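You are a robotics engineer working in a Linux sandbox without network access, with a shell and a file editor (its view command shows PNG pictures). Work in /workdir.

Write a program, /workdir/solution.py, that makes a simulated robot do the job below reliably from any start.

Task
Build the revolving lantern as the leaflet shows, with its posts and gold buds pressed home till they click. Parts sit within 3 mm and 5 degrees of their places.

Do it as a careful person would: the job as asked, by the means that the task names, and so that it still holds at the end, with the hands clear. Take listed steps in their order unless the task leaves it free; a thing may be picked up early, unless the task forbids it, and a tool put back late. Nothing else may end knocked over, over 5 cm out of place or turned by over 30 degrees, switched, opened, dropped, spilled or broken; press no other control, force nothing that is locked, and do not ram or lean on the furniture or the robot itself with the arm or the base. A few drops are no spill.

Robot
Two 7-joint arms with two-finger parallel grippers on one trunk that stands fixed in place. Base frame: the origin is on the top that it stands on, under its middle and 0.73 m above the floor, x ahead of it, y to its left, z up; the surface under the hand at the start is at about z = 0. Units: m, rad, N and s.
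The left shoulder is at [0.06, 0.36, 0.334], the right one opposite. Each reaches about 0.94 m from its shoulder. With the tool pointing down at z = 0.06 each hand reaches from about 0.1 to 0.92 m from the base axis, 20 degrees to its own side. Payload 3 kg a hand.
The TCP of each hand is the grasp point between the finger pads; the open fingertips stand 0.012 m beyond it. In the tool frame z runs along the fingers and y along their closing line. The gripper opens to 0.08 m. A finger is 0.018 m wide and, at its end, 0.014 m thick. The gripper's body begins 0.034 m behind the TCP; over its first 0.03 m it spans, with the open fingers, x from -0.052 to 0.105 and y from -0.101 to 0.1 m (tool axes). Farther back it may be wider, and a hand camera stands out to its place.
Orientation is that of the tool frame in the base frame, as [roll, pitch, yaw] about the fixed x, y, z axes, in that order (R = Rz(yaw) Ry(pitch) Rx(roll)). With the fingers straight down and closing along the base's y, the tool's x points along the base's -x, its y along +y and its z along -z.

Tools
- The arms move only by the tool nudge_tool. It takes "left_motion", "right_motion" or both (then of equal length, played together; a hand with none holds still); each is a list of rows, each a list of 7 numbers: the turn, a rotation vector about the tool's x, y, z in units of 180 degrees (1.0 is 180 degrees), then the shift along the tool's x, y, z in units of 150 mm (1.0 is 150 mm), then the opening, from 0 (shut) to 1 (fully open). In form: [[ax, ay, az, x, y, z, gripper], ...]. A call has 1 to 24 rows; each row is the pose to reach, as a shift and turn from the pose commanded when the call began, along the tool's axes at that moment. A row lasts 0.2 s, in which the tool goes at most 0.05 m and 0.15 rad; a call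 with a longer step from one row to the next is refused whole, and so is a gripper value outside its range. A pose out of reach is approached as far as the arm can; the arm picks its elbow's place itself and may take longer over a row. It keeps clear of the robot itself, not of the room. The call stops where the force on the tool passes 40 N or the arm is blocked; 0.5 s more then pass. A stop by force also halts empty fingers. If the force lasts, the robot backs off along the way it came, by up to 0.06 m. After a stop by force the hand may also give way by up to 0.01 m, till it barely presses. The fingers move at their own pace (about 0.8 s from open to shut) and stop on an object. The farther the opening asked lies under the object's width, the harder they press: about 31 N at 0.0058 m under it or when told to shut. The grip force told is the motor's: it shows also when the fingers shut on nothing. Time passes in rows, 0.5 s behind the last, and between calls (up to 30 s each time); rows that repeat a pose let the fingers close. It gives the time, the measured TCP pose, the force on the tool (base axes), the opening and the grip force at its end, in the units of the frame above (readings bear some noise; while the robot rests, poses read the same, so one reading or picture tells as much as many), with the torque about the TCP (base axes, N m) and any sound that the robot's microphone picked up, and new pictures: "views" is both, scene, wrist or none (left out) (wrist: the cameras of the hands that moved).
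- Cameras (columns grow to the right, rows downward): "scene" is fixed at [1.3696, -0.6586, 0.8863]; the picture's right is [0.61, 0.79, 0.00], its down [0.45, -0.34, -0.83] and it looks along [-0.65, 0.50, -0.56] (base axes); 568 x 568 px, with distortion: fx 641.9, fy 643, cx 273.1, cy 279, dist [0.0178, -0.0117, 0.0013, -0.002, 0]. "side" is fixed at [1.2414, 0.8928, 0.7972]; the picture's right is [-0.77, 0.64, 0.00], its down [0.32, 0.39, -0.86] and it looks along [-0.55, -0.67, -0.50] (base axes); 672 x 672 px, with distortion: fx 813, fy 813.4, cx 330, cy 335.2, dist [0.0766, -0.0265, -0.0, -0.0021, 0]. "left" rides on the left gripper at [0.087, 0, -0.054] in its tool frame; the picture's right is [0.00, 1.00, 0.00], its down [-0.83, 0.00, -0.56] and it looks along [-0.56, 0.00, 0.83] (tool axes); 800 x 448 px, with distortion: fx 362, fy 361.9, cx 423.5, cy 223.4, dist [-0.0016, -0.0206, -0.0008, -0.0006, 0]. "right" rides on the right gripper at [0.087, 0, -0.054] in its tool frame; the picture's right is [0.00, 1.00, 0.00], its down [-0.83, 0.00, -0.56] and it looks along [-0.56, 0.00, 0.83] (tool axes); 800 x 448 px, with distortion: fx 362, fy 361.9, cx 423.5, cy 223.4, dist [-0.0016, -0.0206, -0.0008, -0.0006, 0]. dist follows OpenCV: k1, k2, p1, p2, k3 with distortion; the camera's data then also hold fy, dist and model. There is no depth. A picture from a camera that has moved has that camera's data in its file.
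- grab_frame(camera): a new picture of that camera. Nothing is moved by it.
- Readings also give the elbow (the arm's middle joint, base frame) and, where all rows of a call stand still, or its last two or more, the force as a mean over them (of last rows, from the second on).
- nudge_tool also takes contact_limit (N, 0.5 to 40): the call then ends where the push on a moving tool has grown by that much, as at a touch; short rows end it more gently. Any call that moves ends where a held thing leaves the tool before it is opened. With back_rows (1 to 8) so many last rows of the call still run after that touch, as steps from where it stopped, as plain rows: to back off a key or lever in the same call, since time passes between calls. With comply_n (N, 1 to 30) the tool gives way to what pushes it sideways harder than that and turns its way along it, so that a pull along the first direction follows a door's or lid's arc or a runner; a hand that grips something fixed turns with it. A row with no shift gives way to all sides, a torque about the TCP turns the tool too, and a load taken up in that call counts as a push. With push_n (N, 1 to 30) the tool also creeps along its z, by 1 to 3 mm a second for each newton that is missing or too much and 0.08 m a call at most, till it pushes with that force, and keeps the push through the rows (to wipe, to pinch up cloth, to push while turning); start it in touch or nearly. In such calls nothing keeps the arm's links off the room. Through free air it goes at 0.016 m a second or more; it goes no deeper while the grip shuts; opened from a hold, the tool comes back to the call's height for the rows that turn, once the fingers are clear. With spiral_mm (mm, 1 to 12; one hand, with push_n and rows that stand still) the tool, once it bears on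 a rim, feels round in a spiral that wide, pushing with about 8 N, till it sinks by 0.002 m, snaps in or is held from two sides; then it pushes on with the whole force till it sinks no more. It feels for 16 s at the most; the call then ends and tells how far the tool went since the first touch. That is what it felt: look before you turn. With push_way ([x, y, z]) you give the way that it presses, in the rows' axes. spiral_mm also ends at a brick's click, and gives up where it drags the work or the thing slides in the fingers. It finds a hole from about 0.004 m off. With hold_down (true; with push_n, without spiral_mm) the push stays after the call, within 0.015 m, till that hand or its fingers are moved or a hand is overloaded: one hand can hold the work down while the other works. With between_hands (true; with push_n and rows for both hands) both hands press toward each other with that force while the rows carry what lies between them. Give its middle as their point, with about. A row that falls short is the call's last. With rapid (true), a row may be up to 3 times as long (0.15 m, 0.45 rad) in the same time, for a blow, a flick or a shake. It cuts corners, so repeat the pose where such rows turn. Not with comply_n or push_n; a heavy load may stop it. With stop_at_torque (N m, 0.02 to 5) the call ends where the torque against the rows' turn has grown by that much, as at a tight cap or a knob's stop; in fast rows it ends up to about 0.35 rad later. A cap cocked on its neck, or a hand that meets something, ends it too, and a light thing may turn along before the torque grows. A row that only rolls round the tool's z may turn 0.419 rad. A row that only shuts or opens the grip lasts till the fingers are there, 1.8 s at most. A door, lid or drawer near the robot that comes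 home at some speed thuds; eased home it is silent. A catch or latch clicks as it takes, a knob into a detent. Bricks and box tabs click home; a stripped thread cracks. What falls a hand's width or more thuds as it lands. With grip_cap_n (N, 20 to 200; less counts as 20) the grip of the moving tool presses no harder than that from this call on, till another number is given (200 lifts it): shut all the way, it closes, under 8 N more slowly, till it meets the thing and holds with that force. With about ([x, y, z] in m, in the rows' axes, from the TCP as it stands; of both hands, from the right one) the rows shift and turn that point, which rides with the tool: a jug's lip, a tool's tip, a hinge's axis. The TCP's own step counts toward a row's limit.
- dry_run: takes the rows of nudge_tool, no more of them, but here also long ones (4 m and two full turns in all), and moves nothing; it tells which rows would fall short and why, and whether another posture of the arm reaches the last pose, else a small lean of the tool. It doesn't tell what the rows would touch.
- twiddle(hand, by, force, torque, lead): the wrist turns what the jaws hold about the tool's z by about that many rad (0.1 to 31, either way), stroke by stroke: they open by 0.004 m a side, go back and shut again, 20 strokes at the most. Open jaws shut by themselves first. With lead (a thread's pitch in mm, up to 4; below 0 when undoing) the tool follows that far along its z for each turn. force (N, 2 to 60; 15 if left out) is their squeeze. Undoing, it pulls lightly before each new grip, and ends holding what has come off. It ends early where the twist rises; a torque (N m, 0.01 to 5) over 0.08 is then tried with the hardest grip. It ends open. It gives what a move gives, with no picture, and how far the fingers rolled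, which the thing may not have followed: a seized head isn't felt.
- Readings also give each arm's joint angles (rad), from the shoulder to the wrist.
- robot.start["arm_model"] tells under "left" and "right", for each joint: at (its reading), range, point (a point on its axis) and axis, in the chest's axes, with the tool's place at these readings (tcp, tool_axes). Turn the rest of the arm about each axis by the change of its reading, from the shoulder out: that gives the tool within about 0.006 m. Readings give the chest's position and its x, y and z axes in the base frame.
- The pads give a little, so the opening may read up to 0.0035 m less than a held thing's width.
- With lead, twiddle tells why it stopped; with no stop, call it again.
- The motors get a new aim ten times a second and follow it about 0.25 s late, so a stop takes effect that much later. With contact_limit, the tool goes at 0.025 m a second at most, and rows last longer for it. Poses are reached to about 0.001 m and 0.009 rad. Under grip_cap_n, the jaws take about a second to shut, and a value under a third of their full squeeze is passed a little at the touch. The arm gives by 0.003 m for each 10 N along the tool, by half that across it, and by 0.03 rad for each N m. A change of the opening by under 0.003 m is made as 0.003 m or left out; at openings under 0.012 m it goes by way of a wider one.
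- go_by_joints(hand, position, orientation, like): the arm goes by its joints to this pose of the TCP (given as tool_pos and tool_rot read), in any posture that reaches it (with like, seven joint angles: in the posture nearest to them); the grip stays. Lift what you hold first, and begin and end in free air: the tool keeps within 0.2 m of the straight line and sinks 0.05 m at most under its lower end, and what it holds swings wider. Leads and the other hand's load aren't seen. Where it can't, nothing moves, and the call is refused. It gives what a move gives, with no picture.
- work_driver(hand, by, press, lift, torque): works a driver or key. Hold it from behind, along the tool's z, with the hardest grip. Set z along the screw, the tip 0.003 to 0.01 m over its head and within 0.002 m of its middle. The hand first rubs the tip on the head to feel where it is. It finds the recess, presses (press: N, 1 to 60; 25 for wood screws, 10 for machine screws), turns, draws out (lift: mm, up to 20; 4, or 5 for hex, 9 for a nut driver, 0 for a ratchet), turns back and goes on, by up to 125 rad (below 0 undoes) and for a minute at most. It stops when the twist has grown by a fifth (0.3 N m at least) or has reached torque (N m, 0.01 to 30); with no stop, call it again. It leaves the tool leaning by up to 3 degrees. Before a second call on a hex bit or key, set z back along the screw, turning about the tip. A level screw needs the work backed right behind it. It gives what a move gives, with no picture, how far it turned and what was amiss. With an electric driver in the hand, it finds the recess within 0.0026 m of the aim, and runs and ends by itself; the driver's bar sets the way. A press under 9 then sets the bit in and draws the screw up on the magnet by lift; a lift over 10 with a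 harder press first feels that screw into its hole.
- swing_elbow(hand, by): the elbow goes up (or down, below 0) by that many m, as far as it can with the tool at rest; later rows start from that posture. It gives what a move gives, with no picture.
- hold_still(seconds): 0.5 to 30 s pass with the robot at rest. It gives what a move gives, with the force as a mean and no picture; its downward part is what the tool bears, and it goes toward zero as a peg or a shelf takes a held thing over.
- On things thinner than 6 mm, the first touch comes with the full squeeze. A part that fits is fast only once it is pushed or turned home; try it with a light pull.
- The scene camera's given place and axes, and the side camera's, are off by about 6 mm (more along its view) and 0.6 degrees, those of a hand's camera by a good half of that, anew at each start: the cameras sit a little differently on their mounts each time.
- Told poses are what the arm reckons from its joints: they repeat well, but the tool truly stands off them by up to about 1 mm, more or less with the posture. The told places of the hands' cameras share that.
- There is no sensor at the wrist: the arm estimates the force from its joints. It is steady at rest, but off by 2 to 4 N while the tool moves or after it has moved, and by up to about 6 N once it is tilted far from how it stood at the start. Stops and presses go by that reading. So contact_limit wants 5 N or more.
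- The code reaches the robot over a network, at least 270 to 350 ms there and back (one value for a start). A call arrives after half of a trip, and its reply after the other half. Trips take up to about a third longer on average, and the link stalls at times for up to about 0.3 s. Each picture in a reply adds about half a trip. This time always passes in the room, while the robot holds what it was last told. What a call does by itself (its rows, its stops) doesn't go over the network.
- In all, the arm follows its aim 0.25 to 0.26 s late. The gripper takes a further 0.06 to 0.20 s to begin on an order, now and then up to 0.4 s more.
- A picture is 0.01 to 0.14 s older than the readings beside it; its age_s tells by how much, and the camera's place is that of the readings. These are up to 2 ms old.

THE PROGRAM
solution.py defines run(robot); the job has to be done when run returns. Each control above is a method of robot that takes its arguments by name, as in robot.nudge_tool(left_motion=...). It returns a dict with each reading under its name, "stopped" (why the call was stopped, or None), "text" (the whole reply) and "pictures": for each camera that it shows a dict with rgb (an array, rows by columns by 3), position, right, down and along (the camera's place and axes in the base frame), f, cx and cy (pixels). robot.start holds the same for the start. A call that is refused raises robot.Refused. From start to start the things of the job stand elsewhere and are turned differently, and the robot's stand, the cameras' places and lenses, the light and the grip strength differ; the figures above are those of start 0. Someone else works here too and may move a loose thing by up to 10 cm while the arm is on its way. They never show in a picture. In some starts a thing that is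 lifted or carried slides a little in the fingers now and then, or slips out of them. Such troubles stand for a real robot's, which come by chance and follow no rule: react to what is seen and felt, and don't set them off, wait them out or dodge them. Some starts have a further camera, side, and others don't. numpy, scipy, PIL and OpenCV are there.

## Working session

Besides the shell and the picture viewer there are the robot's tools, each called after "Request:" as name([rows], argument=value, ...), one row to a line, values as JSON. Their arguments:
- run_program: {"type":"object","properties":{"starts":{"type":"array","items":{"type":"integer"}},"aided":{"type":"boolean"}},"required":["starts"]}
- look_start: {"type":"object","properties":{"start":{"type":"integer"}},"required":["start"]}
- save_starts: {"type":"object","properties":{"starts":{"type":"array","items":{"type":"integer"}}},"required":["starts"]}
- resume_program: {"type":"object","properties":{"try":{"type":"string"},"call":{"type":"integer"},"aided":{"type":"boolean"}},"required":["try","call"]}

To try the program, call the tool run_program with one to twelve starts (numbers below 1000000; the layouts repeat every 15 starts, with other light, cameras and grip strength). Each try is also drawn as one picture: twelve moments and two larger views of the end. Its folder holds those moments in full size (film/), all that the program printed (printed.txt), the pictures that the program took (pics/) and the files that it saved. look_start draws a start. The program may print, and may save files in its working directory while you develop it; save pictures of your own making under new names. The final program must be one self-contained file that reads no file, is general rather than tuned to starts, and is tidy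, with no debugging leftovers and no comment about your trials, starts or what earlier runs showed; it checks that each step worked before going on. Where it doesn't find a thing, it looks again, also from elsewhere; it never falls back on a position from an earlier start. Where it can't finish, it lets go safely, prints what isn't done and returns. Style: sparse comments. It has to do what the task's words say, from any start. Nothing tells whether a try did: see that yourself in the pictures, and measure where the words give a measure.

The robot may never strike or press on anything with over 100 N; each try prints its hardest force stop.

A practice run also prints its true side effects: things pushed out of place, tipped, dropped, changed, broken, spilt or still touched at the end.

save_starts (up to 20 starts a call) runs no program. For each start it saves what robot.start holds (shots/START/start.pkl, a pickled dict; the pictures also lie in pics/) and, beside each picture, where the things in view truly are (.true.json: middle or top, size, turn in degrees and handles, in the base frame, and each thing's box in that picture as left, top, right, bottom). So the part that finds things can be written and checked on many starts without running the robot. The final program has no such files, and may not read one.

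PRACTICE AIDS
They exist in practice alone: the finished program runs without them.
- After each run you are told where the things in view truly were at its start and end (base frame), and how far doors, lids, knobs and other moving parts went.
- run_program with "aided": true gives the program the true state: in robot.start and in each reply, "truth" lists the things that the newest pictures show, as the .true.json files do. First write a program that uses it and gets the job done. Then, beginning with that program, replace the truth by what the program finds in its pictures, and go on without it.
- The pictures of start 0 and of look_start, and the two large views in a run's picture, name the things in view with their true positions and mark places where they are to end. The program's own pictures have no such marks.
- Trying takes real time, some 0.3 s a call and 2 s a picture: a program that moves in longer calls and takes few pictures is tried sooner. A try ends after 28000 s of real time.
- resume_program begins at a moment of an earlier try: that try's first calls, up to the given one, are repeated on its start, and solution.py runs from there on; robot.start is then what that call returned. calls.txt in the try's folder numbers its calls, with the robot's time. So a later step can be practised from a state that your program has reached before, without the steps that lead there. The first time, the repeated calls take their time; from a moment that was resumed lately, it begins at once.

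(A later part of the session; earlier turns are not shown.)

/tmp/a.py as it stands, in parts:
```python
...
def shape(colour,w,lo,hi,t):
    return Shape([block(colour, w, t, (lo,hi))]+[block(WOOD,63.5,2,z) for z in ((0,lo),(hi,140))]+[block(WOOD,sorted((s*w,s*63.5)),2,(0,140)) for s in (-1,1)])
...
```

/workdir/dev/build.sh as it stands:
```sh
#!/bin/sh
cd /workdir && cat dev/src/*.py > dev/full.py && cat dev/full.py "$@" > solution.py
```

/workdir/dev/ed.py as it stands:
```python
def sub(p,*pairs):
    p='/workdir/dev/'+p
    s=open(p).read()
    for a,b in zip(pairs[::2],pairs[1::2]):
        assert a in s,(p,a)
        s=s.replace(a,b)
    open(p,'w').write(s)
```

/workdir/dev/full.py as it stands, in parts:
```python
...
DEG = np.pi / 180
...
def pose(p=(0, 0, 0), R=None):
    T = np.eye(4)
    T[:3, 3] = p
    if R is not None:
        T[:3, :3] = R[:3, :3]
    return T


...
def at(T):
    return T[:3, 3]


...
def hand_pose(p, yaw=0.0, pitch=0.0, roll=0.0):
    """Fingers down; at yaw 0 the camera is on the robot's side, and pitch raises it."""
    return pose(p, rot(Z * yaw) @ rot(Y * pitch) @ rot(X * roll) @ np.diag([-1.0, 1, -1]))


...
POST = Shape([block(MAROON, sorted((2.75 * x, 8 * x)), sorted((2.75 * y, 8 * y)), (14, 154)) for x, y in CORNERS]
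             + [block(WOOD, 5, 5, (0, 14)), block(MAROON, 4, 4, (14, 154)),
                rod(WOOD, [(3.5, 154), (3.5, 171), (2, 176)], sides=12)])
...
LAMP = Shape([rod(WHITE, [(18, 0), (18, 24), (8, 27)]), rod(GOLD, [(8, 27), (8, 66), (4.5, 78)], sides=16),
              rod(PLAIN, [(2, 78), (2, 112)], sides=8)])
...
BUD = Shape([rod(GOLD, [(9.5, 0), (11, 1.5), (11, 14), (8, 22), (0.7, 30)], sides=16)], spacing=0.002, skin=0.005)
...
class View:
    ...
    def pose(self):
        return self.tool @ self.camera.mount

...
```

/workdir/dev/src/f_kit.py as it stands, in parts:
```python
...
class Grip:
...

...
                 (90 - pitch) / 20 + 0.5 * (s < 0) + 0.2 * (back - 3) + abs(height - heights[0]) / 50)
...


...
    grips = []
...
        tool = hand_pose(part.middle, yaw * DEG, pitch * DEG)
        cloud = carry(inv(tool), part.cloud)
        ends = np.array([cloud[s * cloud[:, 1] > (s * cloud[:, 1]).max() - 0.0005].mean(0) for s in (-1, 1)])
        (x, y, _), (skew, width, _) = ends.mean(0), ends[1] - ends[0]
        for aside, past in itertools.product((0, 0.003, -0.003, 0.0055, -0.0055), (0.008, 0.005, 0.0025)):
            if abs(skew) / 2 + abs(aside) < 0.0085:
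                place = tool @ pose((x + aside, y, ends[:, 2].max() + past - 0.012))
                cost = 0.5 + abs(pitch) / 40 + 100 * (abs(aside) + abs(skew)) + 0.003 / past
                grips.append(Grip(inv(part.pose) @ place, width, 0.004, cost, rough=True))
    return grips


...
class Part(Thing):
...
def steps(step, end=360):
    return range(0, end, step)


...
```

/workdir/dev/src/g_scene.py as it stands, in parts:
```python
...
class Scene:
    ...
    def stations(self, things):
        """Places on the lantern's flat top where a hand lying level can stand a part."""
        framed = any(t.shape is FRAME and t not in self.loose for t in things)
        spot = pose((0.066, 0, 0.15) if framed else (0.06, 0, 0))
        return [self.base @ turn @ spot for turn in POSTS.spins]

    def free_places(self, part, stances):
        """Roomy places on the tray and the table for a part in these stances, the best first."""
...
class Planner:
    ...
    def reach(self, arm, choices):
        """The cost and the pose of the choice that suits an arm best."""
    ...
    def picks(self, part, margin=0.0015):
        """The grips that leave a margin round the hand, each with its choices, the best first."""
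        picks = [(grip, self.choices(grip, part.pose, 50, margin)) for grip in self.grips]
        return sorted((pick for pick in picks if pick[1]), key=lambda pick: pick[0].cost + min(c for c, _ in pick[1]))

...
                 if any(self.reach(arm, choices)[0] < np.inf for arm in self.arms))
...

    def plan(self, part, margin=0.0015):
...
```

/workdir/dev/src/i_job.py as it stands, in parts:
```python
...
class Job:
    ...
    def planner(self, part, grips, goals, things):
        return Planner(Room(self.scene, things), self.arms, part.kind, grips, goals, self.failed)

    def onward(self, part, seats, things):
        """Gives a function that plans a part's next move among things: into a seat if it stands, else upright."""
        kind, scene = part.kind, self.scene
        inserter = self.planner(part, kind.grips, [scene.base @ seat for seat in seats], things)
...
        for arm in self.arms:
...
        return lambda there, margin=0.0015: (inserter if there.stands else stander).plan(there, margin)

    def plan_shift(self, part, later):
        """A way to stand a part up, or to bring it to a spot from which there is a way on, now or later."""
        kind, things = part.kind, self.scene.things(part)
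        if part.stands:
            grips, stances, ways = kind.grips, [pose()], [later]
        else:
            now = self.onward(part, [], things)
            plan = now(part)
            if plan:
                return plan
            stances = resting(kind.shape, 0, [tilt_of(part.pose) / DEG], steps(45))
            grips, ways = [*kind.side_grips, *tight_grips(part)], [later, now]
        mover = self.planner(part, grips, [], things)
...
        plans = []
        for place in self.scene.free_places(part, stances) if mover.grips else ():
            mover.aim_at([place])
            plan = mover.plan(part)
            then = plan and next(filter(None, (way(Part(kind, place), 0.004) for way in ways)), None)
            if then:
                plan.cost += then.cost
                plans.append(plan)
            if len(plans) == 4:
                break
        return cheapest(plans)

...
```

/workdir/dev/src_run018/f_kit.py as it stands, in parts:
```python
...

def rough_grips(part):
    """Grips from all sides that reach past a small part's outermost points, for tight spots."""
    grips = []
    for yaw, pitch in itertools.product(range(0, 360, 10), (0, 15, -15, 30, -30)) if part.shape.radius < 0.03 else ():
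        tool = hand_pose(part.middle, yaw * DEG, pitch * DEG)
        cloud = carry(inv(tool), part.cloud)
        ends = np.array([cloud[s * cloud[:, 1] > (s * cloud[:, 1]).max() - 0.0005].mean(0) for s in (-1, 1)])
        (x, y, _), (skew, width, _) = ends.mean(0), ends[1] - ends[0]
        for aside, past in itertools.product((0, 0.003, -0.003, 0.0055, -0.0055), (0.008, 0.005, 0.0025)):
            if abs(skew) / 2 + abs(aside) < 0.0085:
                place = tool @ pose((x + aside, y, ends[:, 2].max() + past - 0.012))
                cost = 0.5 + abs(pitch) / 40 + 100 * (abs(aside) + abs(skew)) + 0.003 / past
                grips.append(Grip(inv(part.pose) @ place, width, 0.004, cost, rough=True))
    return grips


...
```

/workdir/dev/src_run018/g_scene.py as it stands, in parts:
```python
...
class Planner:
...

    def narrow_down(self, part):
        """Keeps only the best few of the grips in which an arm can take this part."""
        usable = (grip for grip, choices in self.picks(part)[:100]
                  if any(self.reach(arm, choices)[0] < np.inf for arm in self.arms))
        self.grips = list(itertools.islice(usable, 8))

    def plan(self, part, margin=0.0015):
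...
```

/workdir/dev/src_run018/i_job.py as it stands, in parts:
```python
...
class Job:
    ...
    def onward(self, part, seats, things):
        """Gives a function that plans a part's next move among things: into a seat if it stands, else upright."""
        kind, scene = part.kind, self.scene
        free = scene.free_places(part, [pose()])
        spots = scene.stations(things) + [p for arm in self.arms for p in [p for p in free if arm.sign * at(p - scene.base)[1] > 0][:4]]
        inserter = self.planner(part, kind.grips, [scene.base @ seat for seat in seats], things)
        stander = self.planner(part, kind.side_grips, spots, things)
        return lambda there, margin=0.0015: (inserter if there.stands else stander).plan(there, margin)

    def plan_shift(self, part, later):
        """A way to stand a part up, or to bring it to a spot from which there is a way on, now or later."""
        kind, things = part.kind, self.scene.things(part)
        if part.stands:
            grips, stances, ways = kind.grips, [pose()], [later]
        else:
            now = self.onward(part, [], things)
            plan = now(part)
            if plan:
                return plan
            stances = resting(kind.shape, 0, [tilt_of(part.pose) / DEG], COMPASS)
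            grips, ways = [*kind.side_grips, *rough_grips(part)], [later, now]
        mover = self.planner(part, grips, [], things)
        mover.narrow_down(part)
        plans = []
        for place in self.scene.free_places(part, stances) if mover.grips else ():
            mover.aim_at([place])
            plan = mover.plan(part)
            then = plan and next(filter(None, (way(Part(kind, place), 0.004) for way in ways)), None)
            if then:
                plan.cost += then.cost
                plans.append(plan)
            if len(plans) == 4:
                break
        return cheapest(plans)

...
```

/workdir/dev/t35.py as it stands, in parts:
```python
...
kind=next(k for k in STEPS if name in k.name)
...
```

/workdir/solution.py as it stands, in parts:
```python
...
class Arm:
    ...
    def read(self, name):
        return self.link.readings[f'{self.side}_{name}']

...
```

View /tmp/opost.png

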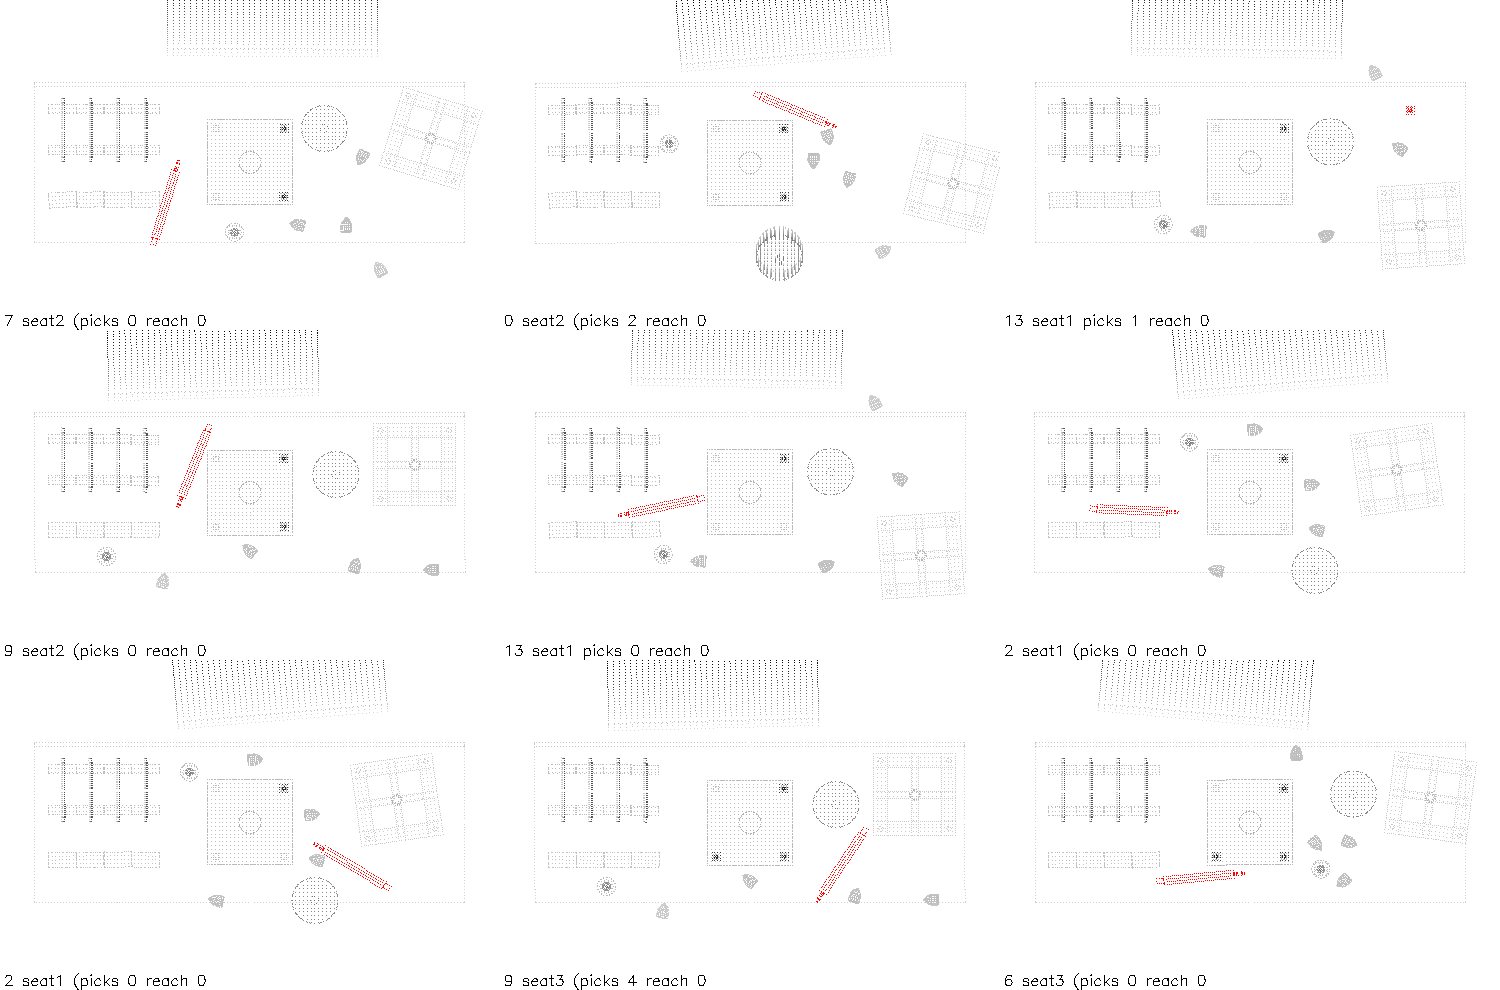

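```bash
cd /workdir/dev; PYTHONPATH=. python3 - <<'E'
from ed import sub
sub('src/f_kit.py', '''def side_grips(heights, width, play, pitches, backs=(3.5, 6)):
    """Grips across the axis, with the camera toward either end, deep and shallow."""
    return [Grip(hand_pose(Z * height / 1000, 0, s * pitch * DEG) @ pose(-Z * back / 1000), width / 1000, play / 1000,
                 (90 - pitch) / 20 + 0.5 * (s < 0) + 0.2 * (back - 3) + abs(height - heights[0]) / 50)
            for height in heights for pitch in pitches for s in (1, -1) for back in backs]


def rough_grips(part):
    """Grips from all sides that reach past a small part's outermost points, for tight spots."""
    grips = []
    for yaw, pitch in itertools.product(range(0, 360, 10), (0, 15, -15, 30, -30)) if part.shape.radius < 0.03 else ():
''', '''def side_grips(heights, width, play, pitches, backs=(3.5, 6), yaws=(0,)):
    """Grips across the axis, with the camera toward either end, deep and shallow; the first height is the best."""
    return [Grip(hand_pose(Z * height / 1000, yaw * DEG, s * pitch * DEG) @ pose(-Z * back / 1000), width / 1000, play / 1000,
                 (90 - pitch) / 20 + 0.5 * (s < 0) + 0.2 * (back - 3) + abs(height - heights[0]) / 50)
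            for height, pitch, s, back, yaw in itertools.product(heights, pitches, (1, -1), backs, yaws)]


def tight_grips(part):
    """More grips on a lying part, for tight spots: all along a long one, and from all sides on a small one."""
    if part.shape is POST:
        return side_grips((84, 64, 104, 44, 124, 24, 146), 16, 5, (90, 72, 55), (6, 9), (0, 12, -12, 22, -22))
    if part.shape is LAMP:
        return (side_grips((38, 60), 16, 6, (90, 72, 55)) + side_grips([12], 36, 6, (90, 72, 55))
                + side_grips((90, 104), 4, 6, (90, 72, 55)))
    grips = []
    for yaw, pitch in itertools.product(steps(10), (0, 15, -15, 30, -30)) if part.shape is BUD else ():
''')
sub('src/g_scene.py', '''    def narrow_down(self, part):
        """Keeps only the best few of the grips in which an arm can take this part."""
        usable = (grip for grip, choices in self.picks(part)[:100]
                  if any(self.reach(arm, choices)[0] < np.inf for arm in self.arms))
        self.grips = list(itertools.islice(usable, 8))
''', '''    def usable(self, part, count):
        """The best few of the grips in which an arm can take this part."""
        grips = (grip for grip, choices in self.picks(part)[:100]
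                 if any(self.reach(arm, choices)[0] < np.inf for arm in self.arms))
        return list(itertools.islice(grips, count))
''')
sub('src/i_job.py', 'mover.narrow_down(part)', 'mover.grips = mover.usable(part, 8)', 'rough_grips(part)', 'tight_grips(part)',
'''        free = scene.free_places(part, [pose()])
        spots = scene.stations(things) + [p for arm in self.arms for p in [p for p in free if arm.sign * at(p - scene.base)[1] > 0][:4]]
        inserter = self.planner(part, kind.grips, [scene.base @ seat for seat in seats], things)
        stander = self.planner(part, kind.side_grips, spots, things)
''', '''        inserter = self.planner(part, kind.grips, [scene.base @ seat for seat in seats], things)
        spots, free = scene.stations(things), scene.free_places(part, [pose()])
        for arm in self.arms:
            spots += [spot for spot in free if arm.sign * at(spot - scene.base)[1] > 0][:4]
        stander = self.planner(part, kind.side_grips, [s for s in spots if inserter.usable(Part(kind, s), 1)], things)
''')
E
(timeout 560 python3 t35.py post 1 24 > /tmp/a.txt 2>&1 &  (timeout 560 python3 t35.py lamp 2 14) > /tmp/b.txt 2>&1; wait); cat /tmp/a.txt /tmp/b.txt | sed -E 's/pick\([^)]*\) place//g' | cut -c1-200
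```

```text
7 seat2 (81 -168) ax163: S r 12.8 (y90 l0 z29) | I r 7.1 (y180 l90 z136) h110 t3
14 seat0 (135 227) ax-99: I l 8.1 (y0 l90 z135) h110 t0
4 seat2 (-94 -125) ax114: S l 6.2 (y90 l90 z92) | I l 2.7 (y-90 l0 z172) h147 t1
0 seat2 (-105 90) ax68: FAIL | picks 2 reach 0 t2
13 seat1 (133 25) ax-110: S l 7.2 (y90 l90 z92) | I l 2.6 (y-90 l0 z173) h147 t1
9 seat2 (-53 -113) ax-21: FAIL | picks 0 reach 0 t1
14 seat0 (132 -179) ax-91: I r 8.1 (y-180 l90 z165) h140 t0
13 seat1 (29 -177) ax-78: S l 10.0 (y-135 l0 z26) | I l 7.4 (y-90 l70 z138) h113 t4
11 seat1 (28 -194) ax95: I l 5.9 (y90 l90 z165) h140 t0
11 seat1 (71 -147) ax48: I l 5.9 (y90 l90 z135) h110 t0
2 seat1 (36 -232) ax88: FAIL | picks 0 reach 0 t1
2 seat1 (88 204) ax-121: S l 9.7 (y-90 l0 z26) | I l 5.9 (y90 l90 z166) h140 t3
6 seat0 (93 -136) ax-20: I l 6.8 (y-90 l70 z139) h113 t0
9 seat3 (85 183) ax-34: FAIL | picks 4 reach 0 t2
6 seat3 (110 -98) ax95: S r 13.4 (y0 l0 z14) | S r 6.4 (y-90 l90 z122) | I r 2.6 (y90 l0 z173) h147 t8
3 seat0 (65 -105) ax175: S r 14.0 (y90 l0 z26) | S r 6.8 (y90 l90 z122) | I r 2.6 (y90 l0 z172) h147 t4
6 seat1 (80 -134) ax-165: S l 5.5 (y0 l90 z150) | I l 2.3 (y-90 l0 z173) h147 t1
8 seat1 (135 89) ax-61: I r 9.5 (y-90 l70 z138) h113 t0
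3 seat3 (-5 -135) ax-164: FAIL | picks 0 reach 0 t1
2 seat2 (57 168) ax53: FAIL | picks 0 reach 0 t1
13 seat3 (-120 23) ax-89: FAIL | picks 0 reach 0 t1
5 seat0 (-74 131) ax-129: I l 9.6 (y-90 l70 z108) h83 t0
5 seat3 (-66 185) ax-34: S l 9.8 (y0 l0 z14) | S l 5.9 (y-90 l90 z180) | I l 2.3 (y-90 l0 z173) h147 t7
1 seat0 (95 95) ax-10: I l 7.6 (y0 l90 z166) h140 t0
12 seat0 (-88 -142) ax-176: FAIL | picks 0 reach 0 t3
3 seat0 (119 -67) ax-110: FAIL | picks 0 reach 0 t3
10 seat0 (54 -147) ax-172: FAIL | picks 0 reach 0 t3
1 seat0 (94 -119) ax-9: S l 12.9 (y45 l28 z29) | S l 5.3 (y120 l80 z53) | I l 2.4 (y-90 l0 z137) h97 t13
11 seat0 (135 -82) ax115: FAIL | picks 0 reach 0 t3
8 seat0 (129 -314) ax75: S r 13.1 (y0 l10 z38) | S l 5.8 (y90 l80 z92) | I r 3.7 (y90 l0 z137) h97 t17
14 seat0 (-136 124) ax-98: FAIL | picks 0 reach 0 t3
8 seat0 (114 -188) ax-103: S r 10.6 (y-180 l10 z31) | S l 5.8 (y90 l80 z92) | I r 3.7 (y90 l0 z137) h97 t12
3 seat0 (-93 -135) ax32: FAIL | picks 0 reach 0 t3
3 seat0 (110 -169) ax-20: S r 11.5 (y-180 l10 z15) | FAIL | picks 10 reach 10 t29
11 seat0 (88 201) ax-66: S l 8.4 (y90 l10 z31) | S l 5.1 (y90 l80 z65) | I l 2.2 (y-90 l0 z136) h97 t15
1 seat0 (36 -343) ax70: FAIL | picks 0 reach 0 t2
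1 seat0 (126 168) ax88: S l 15.5 (y45 l28 z37) | S l 5.3 (y120 l80 z53) | I l 2.4 (y-90 l0 z137) h97 t11
0 seat0 (117 -110) ax-172: FAIL | picks 0 reach 0 t2
```

```bash
cd /workdir; cp -r dev/src dev/src_run021; dev/build.sh dev/dbg.py && python3 -c "
import ast;ast.parse(open('solution.py').read())" && grep -n "COMPASS\|narrow_down\|rough_grips" dev/src/*.py
```

```text
(no output)
```

Request:
run_program(starts=[1050,1051,1052,1053,1054,1055,1056,1057,1058,1059,1060,1064], aided=true)

```text
start 1050: the program ran to its end; ended at 1240 s after 551 calls; force stops 0; side effects: none; picture: runs/021_start1050/film.png
truly, at the start (base frame, m): pivot lamp middle [0.437, -0.207, 0.068], turned 63.0 degrees; fish drum middle [0.659, 0.014, 0.061], turned 60.0 degrees; yellow screen middle [0.41, -0.417, 0.086], turned -180.0 degrees; yellow screen middle [0.41, -0.307, 0.086], turned -180.0 degrees; pink screen middle [0.41, -0.362, 0.086], turned -180.0 degrees; pink screen middle [0.41, -0.252, 0.086], turned -180.0 degrees; lantern top frame middle [0.517, 0.361, 0.029], turned -104.0 degrees; lantern post middle [0.55, -0.42, 0.102], turned 90.0 degrees; lantern post middle [0.55, -0.365, 0.102], turned 90.0 degrees; lantern post middle [0.55, -0.31, 0.102], turned 90.0 degrees; lantern post middle [0.55, -0.255, 0.102], turned 90.0 degrees; gold bud middle [0.472, 0.082, 0.023], turned -91.0 degrees; gold bud middle [0.51, 0.152, 0.023], turned -105.0 degrees; gold bud middle [0.425, 0.111, 0.023], turned 107.0 degrees; gold bud middle [0.651, 0.223, 0.011], turned -154.0 degrees; lantern base middle [0.475, -0.045, 0.03], turned 90.0 degrees
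truly, at the end (base frame, m): pivot lamp middle [0.476, -0.044, 0.096], turned 68.0 degrees; fish drum middle [0.477, -0.044, 0.123], turned -44.0 degrees; yellow screen middle [0.544, -0.045, 0.11], turned -90.0 degrees; yellow screen middle [0.408, -0.044, 0.11], turned -90.0 degrees; pink screen middle [0.476, 0.024, 0.11], turned 180.0 degrees; pink screen middle [0.475, -0.112, 0.11], turned 180.0 degrees; lantern top frame middle [0.475, -0.045, 0.199], turned -90.0 degrees; lantern post middle [0.408, -0.112, 0.114], turned 90.0 degrees; lantern post middle [0.543, -0.113, 0.114], turned 90.0 degrees; lantern post middle [0.544, 0.023, 0.114], turned 91.0 degrees; lantern post middle [0.408, 0.024, 0.114], turned 90.0 degrees; gold bud middle [0.544, 0.023, 0.206], turned 90.0 degrees; gold bud middle [0.543, -0.113, 0.206], turned 106.0 degrees; gold bud middle [0.408, 0.024, 0.206], turned -107.0 degrees; gold bud middle [0.407, -0.112, 0.206], turned 75.0 degrees; lime middle [0.42, -0.73, 0.111], turned 100.0 degrees
Trying again: the left arm has no clear way.
Trying again: the bud is not where it was.
The lantern is built.

start 1051: the program ran to its end; ended at 977 s after 449 calls; force stops 0; side effects: none; picture: runs/021_start1051/film.png
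truly, at the start (base frame, m): pivot lamp middle [0.613, -0.076, 0.068], turned -132.0 degrees; fish drum middle [0.454, 0.211, 0.065], turned -170.0 degrees; yellow screen middle [0.41, -0.317, 0.086], turned -180.0 degrees; yellow screen middle [0.41, -0.207, 0.086], turned -180.0 degrees; pink screen middle [0.41, -0.262, 0.086], turned -180.0 degrees; pink screen middle [0.41, -0.152, 0.086], turned -180.0 degrees; lantern top frame middle [0.42, 0.385, 0.029], turned 90.0 degrees; lantern post middle [0.55, -0.32, 0.102], turned 90.0 degrees; lantern post middle [0.55, -0.265, 0.102], turned 90.0 degrees; lantern post middle [0.55, -0.21, 0.102], turned 90.0 degrees; lantern post middle [0.55, -0.155, 0.102], turned 90.0 degrees; gold bud middle [0.529, 0.452, 0.023], turned -40.0 degrees; gold bud middle [0.593, 0.109, 0.023], turned 167.0 degrees; gold bud middle [0.334, 0.272, 0.023], turned 153.0 degrees; gold bud middle [0.574, 0.301, 0.023], turned 29.0 degrees; lantern base middle [0.475, 0.055, 0.03], turned 90.0 degrees
truly, at the end (base frame, m): pivot lamp middle [0.475, 0.055, 0.096], turned -158.0 degrees; fish drum middle [0.474, 0.054, 0.123], turned 175.0 degrees; yellow screen middle [0.543, 0.055, 0.11], turned -90.0 degrees; yellow screen middle [0.407, 0.056, 0.11], turned 90.0 degrees; pink screen middle [0.475, 0.123, 0.11], turned 180.0 degrees; pink screen middle [0.475, -0.013, 0.11], turned 180.0 degrees; lantern top frame middle [0.475, 0.056, 0.199], turned 90.0 degrees; lantern post middle [0.407, 0.123, 0.114], turned -180.0 degrees; lantern post middle [0.543, 0.123, 0.114], turned 90.0 degrees; lantern post middle [0.407, -0.013, 0.114], turned 90.0 degrees; lantern post middle [0.543, -0.013, 0.114], turned 90.0 degrees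; gold bud middle [0.543, -0.013, 0.206], turned -121.0 degrees; gold bud middle [0.407, 0.123, 0.206], turned 89.0 degrees; gold bud middle [0.407, -0.013, 0.206], turned -75.0 degrees; gold bud middle [0.543, 0.123, 0.206], turned 59.0 degrees; lime middle [0.42, -0.63, 0.111], turned 100.0 degrees
The lantern is built.

start 1052: the program ran to its end; ended at 1153 s after 532 calls; force stops 0; side effects: none; picture: runs/021_start1052/film.png
truly, at the start (base frame, m): pivot lamp middle [0.374, -0.166, 0.068], turned 173.0 degrees; fish drum middle [0.631, 0.085, 0.065], turned 14.0 degrees; yellow screen middle [0.41, -0.417, 0.086], turned -180.0 degrees; yellow screen middle [0.41, -0.307, 0.086], turned -180.0 degrees; pink screen middle [0.41, -0.362, 0.086], turned -180.0 degrees; pink screen middle [0.41, -0.252, 0.086], turned -180.0 degrees; lantern top frame middle [0.43, 0.249, 0.029], turned -172.0 degrees; lantern post middle [0.55, -0.42, 0.102], turned 90.0 degrees; lantern post middle [0.55, -0.365, 0.102], turned 90.0 degrees; lantern post middle [0.55, -0.31, 0.102], turned 90.0 degrees; lantern post middle [0.55, -0.255, 0.102], turned 90.0 degrees; gold bud middle [0.631, -0.113, 0.023], turned 162.0 degrees; gold bud middle [0.349, -0.034, 0.023], turned -179.0 degrees; gold bud middle [0.55, 0.088, 0.023], turned -16.0 degrees; gold bud middle [0.459, 0.08, 0.023], turned 5.0 degrees; lantern base middle [0.475, -0.045, 0.03], turned 90.0 degrees
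truly, at the end (base frame, m): pivot lamp middle [0.475, -0.045, 0.096], turned 168.0 degrees; fish drum middle [0.475, -0.045, 0.123], turned 29.0 degrees; yellow screen middle [0.543, -0.044, 0.11], turned -90.0 degrees; yellow screen middle [0.406, -0.044, 0.11], turned 90.0 degrees; pink screen middle [0.474, 0.024, 0.11], turned -180.0 degrees; pink screen middle [0.475, -0.112, 0.11], turned 180.0 degrees; lantern top frame middle [0.475, -0.044, 0.199], turned 180.0 degrees; lantern post middle [0.542, 0.024, 0.114], turned 91.0 degrees; lantern post middle [0.406, 0.024, 0.114], turned 90.0 degrees; lantern post middle [0.407, -0.112, 0.114], turned 91.0 degrees; lantern post middle [0.543, -0.112, 0.114], turned 91.0 degrees; gold bud middle [0.407, -0.112, 0.206], turned 107.0 degrees; gold bud middle [0.542, 0.024, 0.206], turned 60.0 degrees; gold bud middle [0.406, 0.024, 0.206], turned 89.0 degrees; gold bud middle [0.543, -0.112, 0.206], turned 107.0 degrees; lime middle [0.42, -0.73, 0.111], turned 100.0 degrees
The lantern is built.

start 1053: the program ran to its end; ended at 1106 s after 510 calls; force stops 0; side effects: none; picture: runs/021_start1053/film.png
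truly, at the start (base frame, m): pivot lamp middle [0.402, -0.47, 0.018], turned -2.0 degrees; fish drum middle [0.416, 0.218, 0.065], turned 85.0 degrees; yellow screen middle [0.41, -0.317, 0.086], turned -180.0 degrees; yellow screen middle [0.41, -0.207, 0.086], turned -180.0 degrees; pink screen middle [0.41, -0.262, 0.086], turned -180.0 degrees; pink screen middle [0.41, -0.152, 0.086], turned -180.0 degrees; lantern top frame middle [0.42, 0.385, 0.029], turned 90.0 degrees; lantern post middle [0.55, -0.32, 0.102], turned 90.0 degrees; lantern post middle [0.55, -0.265, 0.102], turned 90.0 degrees; lantern post middle [0.55, -0.21, 0.102], turned 90.0 degrees; lantern post middle [0.55, -0.155, 0.102], turned 90.0 degrees; gold bud middle [0.597, 0.105, 0.023], turned 169.0 degrees; gold bud middle [0.603, 0.339, 0.023], turned -110.0 degrees; gold bud middle [0.592, 0.264, 0.023], turned -50.0 degrees; gold bud middle [0.549, 0.223, 0.023], turned -64.0 degrees; lantern base middle [0.475, 0.055, 0.03], turned 90.0 degrees
truly, at the end (base frame, m): pivot lamp middle [0.476, 0.054, 0.096], turned -164.0 degrees; fish drum middle [0.476, 0.054, 0.123], turned 85.0 degrees; yellow screen middle [0.543, 0.055, 0.11], turned -90.0 degrees; yellow screen middle [0.407, 0.056, 0.11], turned 90.0 degrees; pink screen middle [0.476, 0.123, 0.11], turned 180.0 degrees; pink screen middle [0.475, -0.013, 0.11], turned 179.0 degrees; lantern top frame middle [0.475, 0.055, 0.199], turned 90.0 degrees; lantern post middle [0.408, 0.123, 0.114], turned 89.0 degrees; lantern post middle [0.407, -0.013, 0.114], turned 89.0 degrees; lantern post middle [0.543, -0.014, 0.114], turned 90.0 degrees; lantern post middle [0.544, 0.122, 0.114], turned 90.0 degrees; gold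 bud middle [0.408, 0.123, 0.206], turned 120.0 degrees; gold bud middle [0.543, -0.014, 0.206], turned -121.0 degrees; gold bud middle [0.407, -0.013, 0.206], turned -16.0 degrees; gold bud middle [0.544, 0.122, 0.206], turned 59.0 degrees; lime middle [0.42, -0.63, 0.111], turned 100.0 degrees
Trying again: there is no room round the lamp.
The lantern is built.

start 1054: the program ran to its end; ended at 1245 s after 560 calls; force stops 0; side effects: none; picture: runs/021_start1054/film.png
truly, at the start (base frame, m): pivot lamp middle [0.505, -0.575, 0.012], turned 179.0 degrees; fish drum middle [0.583, 0.112, 0.065], turned -71.0 degrees; yellow screen middle [0.41, -0.417, 0.086], turned -180.0 degrees; yellow screen middle [0.41, -0.307, 0.086], turned -180.0 degrees; pink screen middle [0.41, -0.362, 0.086], turned -180.0 degrees; pink screen middle [0.41, -0.252, 0.086], turned -180.0 degrees; lantern top frame middle [0.42, 0.285, 0.029], turned 90.0 degrees; lantern post middle [0.55, -0.42, 0.102], turned 90.0 degrees; lantern post middle [0.55, -0.365, 0.102], turned 90.0 degrees; lantern post middle [0.55, -0.31, 0.102], turned 90.0 degrees; lantern post middle [0.55, -0.255, 0.102], turned 90.0 degrees; gold bud middle [0.65, -0.083, 0.011], turned 41.0 degrees; gold bud middle [0.478, 0.068, 0.023], turned -161.0 degrees; gold bud middle [0.586, 0.225, 0.023], turned -4.0 degrees; gold bud middle [0.42, 0.143, 0.023], turned -55.0 degrees; lantern base middle [0.475, -0.045, 0.03], turned 90.0 degrees
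truly, at the end (base frame, m): pivot lamp middle [0.478, -0.048, 0.096], turned 113.0 degrees; fish drum middle [0.478, -0.048, 0.123], turned -70.0 degrees; yellow screen middle [0.546, -0.046, 0.11], turned -89.0 degrees; yellow screen middle [0.41, -0.048, 0.11], turned 91.0 degrees; pink screen middle [0.477, 0.021, 0.11], turned -179.0 degrees; pink screen middle [0.479, -0.116, 0.11], turned -179.0 degrees; lantern top frame middle [0.477, -0.048, 0.199], turned 91.0 degrees; lantern post middle [0.544, 0.022, 0.114], turned 91.0 degrees; lantern post middle [0.408, 0.019, 0.114], turned 91.0 degrees; lantern post middle [0.411, -0.117, 0.114], turned 91.0 degrees; lantern post middle [0.547, -0.114, 0.114], turned 91.0 degrees; gold bud middle [0.408, 0.019, 0.206], turned 122.0 degrees; gold bud middle [0.411, -0.117, 0.206], turned 105.0 degrees; gold bud middle [0.544, 0.022, 0.206], turned 60.0 degrees; gold bud middle [0.547, -0.114, 0.206], turned 107.0 degrees; lime middle [0.42, -0.73, 0.111], turned 100.0 degrees
Trying again: the left arm has no clear way.
The lantern is built.

start 1055: the program ran to its end; ended at 1072 s after 488 calls; force stops 0; side effects: none; picture: runs/021_start1055/film.png
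truly, at the start (base frame, m): pivot lamp middle [0.552, -0.108, 0.068], turned -10.0 degrees; fish drum middle [0.564, 0.216, 0.065], turned 165.0 degrees; yellow screen middle [0.41, -0.317, 0.086], turned -180.0 degrees; yellow screen middle [0.41, -0.207, 0.086], turned -180.0 degrees; pink screen middle [0.41, -0.262, 0.086], turned -180.0 degrees; pink screen middle [0.41, -0.152, 0.086], turned -180.0 degrees; lantern top frame middle [0.42, 0.385, 0.029], turned 90.0 degrees; lantern post middle [0.55, -0.32, 0.102], turned 90.0 degrees; lantern post middle [0.55, -0.265, 0.102], turned 90.0 degrees; lantern post middle [0.55, -0.21, 0.102], turned 90.0 degrees; lantern post middle [0.55, -0.155, 0.102], turned 90.0 degrees; gold bud middle [0.67, 0.32, 0.011], turned 40.0 degrees; gold bud middle [0.654, 0.196, 0.011], turned -7.0 degrees; gold bud middle [0.355, 0.097, 0.023], turned -94.0 degrees; gold bud middle [0.588, 0.466, 0.023], turned -66.0 degrees; lantern base middle [0.475, 0.055, 0.03], turned 90.0 degrees
truly, at the end (base frame, m): pivot lamp middle [0.476, 0.054, 0.096], turned 10.0 degrees; fish drum middle [0.476, 0.053, 0.123], turned 165.0 degrees; yellow screen middle [0.544, 0.054, 0.11], turned 90.0 degrees; yellow screen middle [0.408, 0.055, 0.11], turned -90.0 degrees; pink screen middle [0.477, 0.122, 0.11], turned 180.0 degrees; pink screen middle [0.476, -0.014, 0.11], turned 180.0 degrees; lantern top frame middle [0.476, 0.053, 0.199], turned 89.0 degrees; lantern post middle [0.408, 0.122, 0.114], turned 180.0 degrees; lantern post middle [0.543, -0.014, 0.114], turned 90.0 degrees; lantern post middle [0.544, 0.122, 0.114], turned 90.0 degrees; lantern post middle [0.407, -0.014, 0.114], turned 90.0 degrees; gold bud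 middle [0.407, -0.014, 0.206], turned -165.0 degrees; gold bud middle [0.408, 0.122, 0.206], turned 88.0 degrees; gold bud middle [0.544, 0.122, 0.206], turned 59.0 degrees; gold bud middle [0.543, -0.014, 0.206], turned -121.0 degrees; lime middle [0.42, -0.63, 0.111], turned 100.0 degrees
Trying again: there is no room round the bud.
Trying again: there is no room round the bud.
The lantern is built.

start 1056: the program ran to its end; ended at 1553 s after 673 calls; force stops 0; side effects: none; picture: runs/021_start1056/film.png
truly, at the start (base frame, m): pivot lamp middle [0.569, 0.247, 0.068], turned -76.0 degrees; fish drum middle [0.418, 0.312, 0.065], turned -87.0 degrees; yellow screen middle [0.41, -0.267, 0.086], turned -180.0 degrees; yellow screen middle [0.41, -0.157, 0.086], turned -180.0 degrees; pink screen middle [0.41, -0.212, 0.086], turned -180.0 degrees; pink screen middle [0.41, -0.102, 0.086], turned -180.0 degrees; lantern top frame middle [0.425, 0.466, 0.029], turned -97.0 degrees; lantern post middle [0.55, -0.27, 0.102], turned 90.0 degrees; lantern post middle [0.55, -0.215, 0.102], turned 90.0 degrees; lantern post middle [0.55, -0.16, 0.102], turned 90.0 degrees; lantern post middle [0.55, -0.105, 0.102], turned 90.0 degrees; gold bud middle [0.335, 0.198, 0.024], turned 0.0 degrees; gold bud middle [0.593, 0.291, 0.023], turned -139.0 degrees; gold bud middle [0.515, 0.305, 0.023], turned 159.0 degrees; gold bud middle [0.518, 0.238, 0.023], turned 129.0 degrees; lantern base middle [0.475, 0.105, 0.03], turned 90.0 degrees
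truly, at the end (base frame, m): pivot lamp middle [0.474, 0.105, 0.096], turned -68.0 degrees; fish drum middle [0.474, 0.106, 0.123], turned -103.0 degrees; yellow screen middle [0.541, 0.106, 0.11], turned -90.0 degrees; yellow screen middle [0.406, 0.107, 0.11], turned -90.0 degrees; pink screen middle [0.473, 0.174, 0.11], turned 180.0 degrees; pink screen middle [0.473, 0.038, 0.11], turned 180.0 degrees; lantern top frame middle [0.473, 0.106, 0.199], turned -90.0 degrees; lantern post middle [0.542, 0.174, 0.114], turned 90.0 degrees; lantern post middle [0.406, 0.174, 0.114], turned 90.0 degrees; lantern post middle [0.405, 0.038, 0.114], turned 90.0 degrees; lantern post middle [0.541, 0.038, 0.114], turned 90.0 degrees; gold bud middle [0.406, 0.174, 0.206], turned 126.0 degrees; gold bud middle [0.542, 0.174, 0.206], turned 89.0 degrees; gold bud middle [0.405, 0.038, 0.206], turned 74.0 degrees; gold bud middle [0.541, 0.038, 0.206], turned -91.0 degrees; lime middle [0.42, -0.58, 0.111], turned 100.0 degrees
Trying again: the left arm has no clear way.
Trying again: the left arm has no clear way.
Trying again: there is no room round the bud.
Trying again: there is no room round the bud.
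Trying again: there is no room round the bud.
The lantern is built.

start 1057: the program ran to its end; ended at 1000 s after 477 calls; force stops 0; side effects: none; picture: runs/021_start1057/film.png
truly, at the start (base frame, m): pivot lamp middle [0.615, -0.076, 0.068], turned 143.0 degrees; fish drum middle [0.407, 0.104, 0.065], turned -1.0 degrees; yellow screen middle [0.41, -0.417, 0.086], turned -180.0 degrees; yellow screen middle [0.41, -0.307, 0.086], turned -180.0 degrees; pink screen middle [0.41, -0.362, 0.086], turned -180.0 degrees; pink screen middle [0.41, -0.252, 0.086], turned -180.0 degrees; lantern top frame middle [0.427, 0.317, 0.029], turned 163.0 degrees; lantern post middle [0.55, -0.42, 0.102], turned 90.0 degrees; lantern post middle [0.55, -0.365, 0.102], turned 90.0 degrees; lantern post middle [0.55, -0.31, 0.102], turned 90.0 degrees; lantern post middle [0.55, -0.255, 0.102], turned 90.0 degrees; gold bud middle [0.6, 0.148, 0.023], turned -89.0 degrees; gold bud middle [0.6, 0.05, 0.023], turned 170.0 degrees; gold bud middle [0.466, 0.179, 0.023], turned 64.0 degrees; gold bud middle [0.688, 0.215, 0.011], turned 119.0 degrees; lantern base middle [0.475, -0.045, 0.03], turned 90.0 degrees
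truly, at the end (base frame, m): pivot lamp middle [0.475, -0.045, 0.096], turned 68.0 degrees; fish drum middle [0.475, -0.046, 0.123], turned -16.0 degrees; yellow screen middle [0.542, -0.045, 0.11], turned -90.0 degrees; yellow screen middle [0.407, -0.045, 0.11], turned 90.0 degrees; pink screen middle [0.475, 0.024, 0.11], turned -180.0 degrees; pink screen middle [0.475, -0.113, 0.11], turned -180.0 degrees; lantern top frame middle [0.475, -0.045, 0.199], turned -180.0 degrees; lantern post middle [0.543, 0.023, 0.114], turned 90.0 degrees; lantern post middle [0.407, 0.023, 0.114], turned 90.0 degrees; lantern post middle [0.407, -0.113, 0.114], turned 90.0 degrees; lantern post middle [0.543, -0.113, 0.114], turned 90.0 degrees; gold bud middle [0.407, -0.113, 0.206], turned 75.0 degrees; gold bud middle [0.543, 0.023, 0.206], turned 91.0 degrees; gold bud middle [0.407, 0.023, 0.206], turned 89.0 degrees; gold bud middle [0.543, -0.113, 0.206], turned 166.0 degrees; lime middle [0.42, -0.73, 0.111], turned 100.0 degrees
The lantern is built.

start 1058: the program ran to its end; ended at 978 s after 429 calls; force stops 0; side effects: lantern drum on the floor; picture: runs/021_start1058/film.png
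truly, at the start (base frame, m): pivot lamp middle [0.617, -0.206, 0.068], turned 68.0 degrees; fish drum middle [0.653, 0.204, 0.062], turned 163.0 degrees; yellow screen middle [0.41, -0.417, 0.086], turned -180.0 degrees; yellow screen middle [0.41, -0.307, 0.086], turned -180.0 degrees; pink screen middle [0.41, -0.362, 0.086], turned -180.0 degrees; pink screen middle [0.41, -0.252, 0.086], turned -180.0 degrees; lantern top frame middle [0.436, 0.321, 0.029], turned -97.0 degrees; lantern post middle [0.55, -0.42, 0.102], turned 90.0 degrees; lantern post middle [0.55, -0.365, 0.102], turned 90.0 degrees; lantern post middle [0.55, -0.31, 0.102], turned 90.0 degrees; lantern post middle [0.55, -0.255, 0.102], turned 90.0 degrees; gold bud middle [0.499, 0.118, 0.023], turned -120.0 degrees; gold bud middle [0.658, 0.009, 0.01], turned 5.0 degrees; gold bud middle [0.446, 0.129, 0.023], turned 85.0 degrees; gold bud middle [0.342, 0.141, 0.023], turned -23.0 degrees; lantern base middle [0.475, -0.045, 0.03], turned 90.0 degrees
truly, at the end (base frame, m): pivot lamp middle [0.475, -0.045, 0.096], turned 68.0 degrees; fish drum middle [0.973, 0.092, -0.684], turned 162.0 degrees; yellow screen middle [0.41, -0.417, 0.086], turned 180.0 degrees; yellow screen middle [0.41, -0.307, 0.086], turned 180.0 degrees; pink screen middle [0.41, -0.362, 0.086], turned 180.0 degrees; pink screen middle [0.41, -0.252, 0.086], turned 180.0 degrees; lantern top frame middle [0.436, 0.321, 0.029], turned -97.0 degrees; lantern post middle [0.542, 0.023, 0.114], turned 90.0 degrees; lantern post middle [0.406, 0.022, 0.114], turned 90.0 degrees; lantern post middle [0.407, -0.114, 0.114], turned 90.0 degrees; lantern post middle [0.543, -0.113, 0.114], turned 90.0 degrees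; gold bud middle [0.531, 0.155, 0.023], turned 0.0 degrees; gold bud middle [0.573, 0.265, 0.022], turned 162.0 degrees; gold bud middle [0.518, 0.089, 0.023], turned -28.0 degrees; gold bud middle [0.411, 0.156, 0.023], turned -43.0 degrees; lime middle [0.42, -0.73, 0.111], turned 100.0 degrees
Trying again: the bud is not where it was.
Trying again: there is no room round the bud.
Trying again: there is no room round the bud.
Trying again: the bud has slipped out.
Trying again: the bud has slipped.
Trying again: the bud is not where it was.
Trying again: the drum has slipped out.
Trying again: no drum is within reach.
Stopped: the drum could not be placed. Not placed: 1 x drum, 2 x yellow screen, 2 x pink screen, 1 x top frame, 4 x bud

start 1059: the program ran to its end; ended at 1150 s after 546 calls; force stops 0; side effects: none; picture: runs/021_start1059/film.png
truly, at the start (base frame, m): pivot lamp middle [0.602, -0.182, 0.068], turned 73.0 degrees; fish drum middle [0.439, 0.277, 0.065], turned 84.0 degrees; yellow screen middle [0.41, -0.267, 0.086], turned -180.0 degrees; yellow screen middle [0.41, -0.157, 0.086], turned -180.0 degrees; pink screen middle [0.41, -0.212, 0.086], turned -180.0 degrees; pink screen middle [0.41, -0.102, 0.086], turned -180.0 degrees; lantern top frame middle [0.42, 0.435, 0.029], turned 90.0 degrees; lantern post middle [0.55, -0.27, 0.102], turned 90.0 degrees; lantern post middle [0.55, -0.215, 0.102], turned 90.0 degrees; lantern post middle [0.55, -0.16, 0.102], turned 90.0 degrees; lantern post middle [0.55, -0.105, 0.102], turned 90.0 degrees; gold bud middle [0.651, -0.068, 0.011], turned 104.0 degrees; gold bud middle [0.59, 0.103, 0.023], turned 140.0 degrees; gold bud middle [0.63, 0.467, 0.023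], turned 1.0 degrees; gold bud middle [0.62, 0.316, 0.023], turned -109.0 degrees; lantern base middle [0.475, 0.105, 0.03], turned 90.0 degrees
truly, at the end (base frame, m): pivot lamp middle [0.475, 0.104, 0.096], turned 112.0 degrees; fish drum middle [0.475, 0.104, 0.123], turned 84.0 degrees; yellow screen middle [0.542, 0.103, 0.11], turned -90.0 degrees; yellow screen middle [0.406, 0.105, 0.11], turned -90.0 degrees; pink screen middle [0.474, 0.171, 0.11], turned 180.0 degrees; pink screen middle [0.473, 0.036, 0.11], turned 180.0 degrees; lantern top frame middle [0.473, 0.103, 0.199], turned 90.0 degrees; lantern post middle [0.406, 0.172, 0.114], turned 90.0 degrees; lantern post middle [0.542, 0.172, 0.114], turned 180.0 degrees; lantern post middle [0.406, 0.036, 0.114], turned 90.0 degrees; lantern post middle [0.542, 0.035, 0.114], turned 90.0 degrees; gold bud middle [0.542, 0.036, 0.206], turned -59.0 degrees; gold bud middle [0.406, 0.172, 0.206], turned 122.0 degrees; gold bud middle [0.542, 0.172, 0.206], turned -76.0 degrees; gold bud middle [0.406, 0.036, 0.206], turned -16.0 degrees; lime middle [0.42, -0.58, 0.111], turned 100.0 degrees
Trying again: the post has slipped.
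Trying again: there is no room round the post.
Trying again: the bud has slipped out.
Trying again: there is no room round the bud.
Trying again: there is no room round the bud.
The lantern is built.

start 1060: the program ran to its end; ended at 1062 s after 478 calls; force stops 0; side effects: none; picture: runs/021_start1060/film.png
truly, at the start (base frame, m): pivot lamp middle [0.588, -0.109, 0.068], turned 178.0 degrees; fish drum middle [0.4, 0.225, 0.065], turned 90.0 degrees; yellow screen middle [0.41, -0.317, 0.086], turned -180.0 degrees; yellow screen middle [0.41, -0.207, 0.086], turned -180.0 degrees; pink screen middle [0.41, -0.262, 0.086], turned -180.0 degrees; pink screen middle [0.41, -0.152, 0.086], turned -180.0 degrees; lantern top frame middle [0.462, 0.469, 0.029], turned 126.0 degrees; lantern post middle [0.55, -0.32, 0.102], turned 90.0 degrees; lantern post middle [0.55, -0.265, 0.102], turned 90.0 degrees; lantern post middle [0.55, -0.21, 0.102], turned 90.0 degrees; lantern post middle [0.55, -0.155, 0.102], turned 90.0 degrees; gold bud middle [0.466, 0.31, 0.023], turned -150.0 degrees; gold bud middle [0.5, 0.194, 0.023], turned -113.0 degrees; gold bud middle [0.673, 0.135, 0.01], turned -134.0 degrees; gold bud middle [0.504, 0.262, 0.023], turned -1.0 degrees; lantern base middle [0.475, 0.055, 0.03], turned 90.0 degrees
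truly, at the end (base frame, m): pivot lamp middle [0.474, 0.056, 0.096], turned -159.0 degrees; fish drum middle [0.474, 0.055, 0.123], turned 91.0 degrees; yellow screen middle [0.543, 0.057, 0.11], turned -90.0 degrees; yellow screen middle [0.406, 0.056, 0.11], turned 90.0 degrees; pink screen middle [0.473, 0.125, 0.11], turned -180.0 degrees; pink screen middle [0.475, -0.011, 0.11], turned -180.0 degrees; lantern top frame middle [0.475, 0.056, 0.199], turned 90.0 degrees; lantern post middle [0.406, 0.124, 0.114], turned -180.0 degrees; lantern post middle [0.543, -0.011, 0.114], turned 91.0 degrees; lantern post middle [0.542, 0.125, 0.114], turned 91.0 degrees; lantern post middle [0.407, -0.012, 0.114], turned 90.0 degrees; gold bud middle [0.407, -0.012, 0.206], turned 16.0 degrees; gold bud middle [0.542, 0.125, 0.206], turned 58.0 degrees; gold bud middle [0.543, -0.011, 0.206], turned 110.0 degrees; gold bud middle [0.406, 0.124, 0.206], turned 120.0 degrees; lime middle [0.42, -0.63, 0.111], turned 100.0 degrees
The lantern is built.

start 1064: the program ran to its end; ended at 1031 s after 482 calls; force stops 0; side effects: none; picture: runs/021_start1064/film.png
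truly, at the start (base frame, m): pivot lamp middle [0.611, -0.361, 0.068], turned 33.0 degrees; fish drum middle [0.433, 0.109, 0.065], turned -9.0 degrees; yellow screen middle [0.41, -0.417, 0.086], turned -180.0 degrees; yellow screen middle [0.41, -0.307, 0.086], turned -180.0 degrees; pink screen middle [0.41, -0.362, 0.086], turned -180.0 degrees; pink screen middle [0.41, -0.252, 0.086], turned -180.0 degrees; lantern top frame middle [0.465, 0.311, 0.029], turned -95.0 degrees; lantern post middle [0.55, -0.42, 0.102], turned 90.0 degrees; lantern post middle [0.55, -0.365, 0.102], turned 90.0 degrees; lantern post middle [0.55, -0.31, 0.102], turned 90.0 degrees; lantern post middle [0.55, -0.255, 0.102], turned 90.0 degrees; gold bud middle [0.651, 0.18, 0.011], turned -92.0 degrees; gold bud middle [0.659, 0.03, 0.015], turned -13.0 degrees; gold bud middle [0.59, 0.278, 0.023], turned -155.0 degrees; gold bud middle [0.625, 0.108, 0.023], turned 129.0 degrees; lantern base middle [0.475, -0.045, 0.03], turned 90.0 degrees
truly, at the end (base frame, m): pivot lamp middle [0.475, -0.045, 0.096], turned 71.0 degrees; fish drum middle [0.474, -0.045, 0.123], turned -54.0 degrees; yellow screen middle [0.543, -0.045, 0.11], turned -90.0 degrees; yellow screen middle [0.407, -0.045, 0.11], turned 90.0 degrees; pink screen middle [0.475, 0.023, 0.11], turned 180.0 degrees; pink screen middle [0.474, -0.113, 0.11], turned -180.0 degrees; lantern top frame middle [0.475, -0.045, 0.199], turned -90.0 degrees; lantern post middle [0.543, 0.022, 0.114], turned 90.0 degrees; lantern post middle [0.407, 0.023, 0.114], turned 90.0 degrees; lantern post middle [0.407, -0.113, 0.114], turned 90.0 degrees; lantern post middle [0.543, -0.114, 0.114], turned 90.0 degrees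; gold bud middle [0.407, -0.113, 0.206], turned 106.0 degrees; gold bud middle [0.407, 0.023, 0.206], turned 31.0 degrees; gold bud middle [0.543, 0.022, 0.206], turned 75.0 degrees; gold bud middle [0.543, -0.114, 0.206], turned -106.0 degrees; lime middle [0.42, -0.73, 0.111], turned 100.0 degrees
Trying again: the drum was not caught.
The lantern is built.
```

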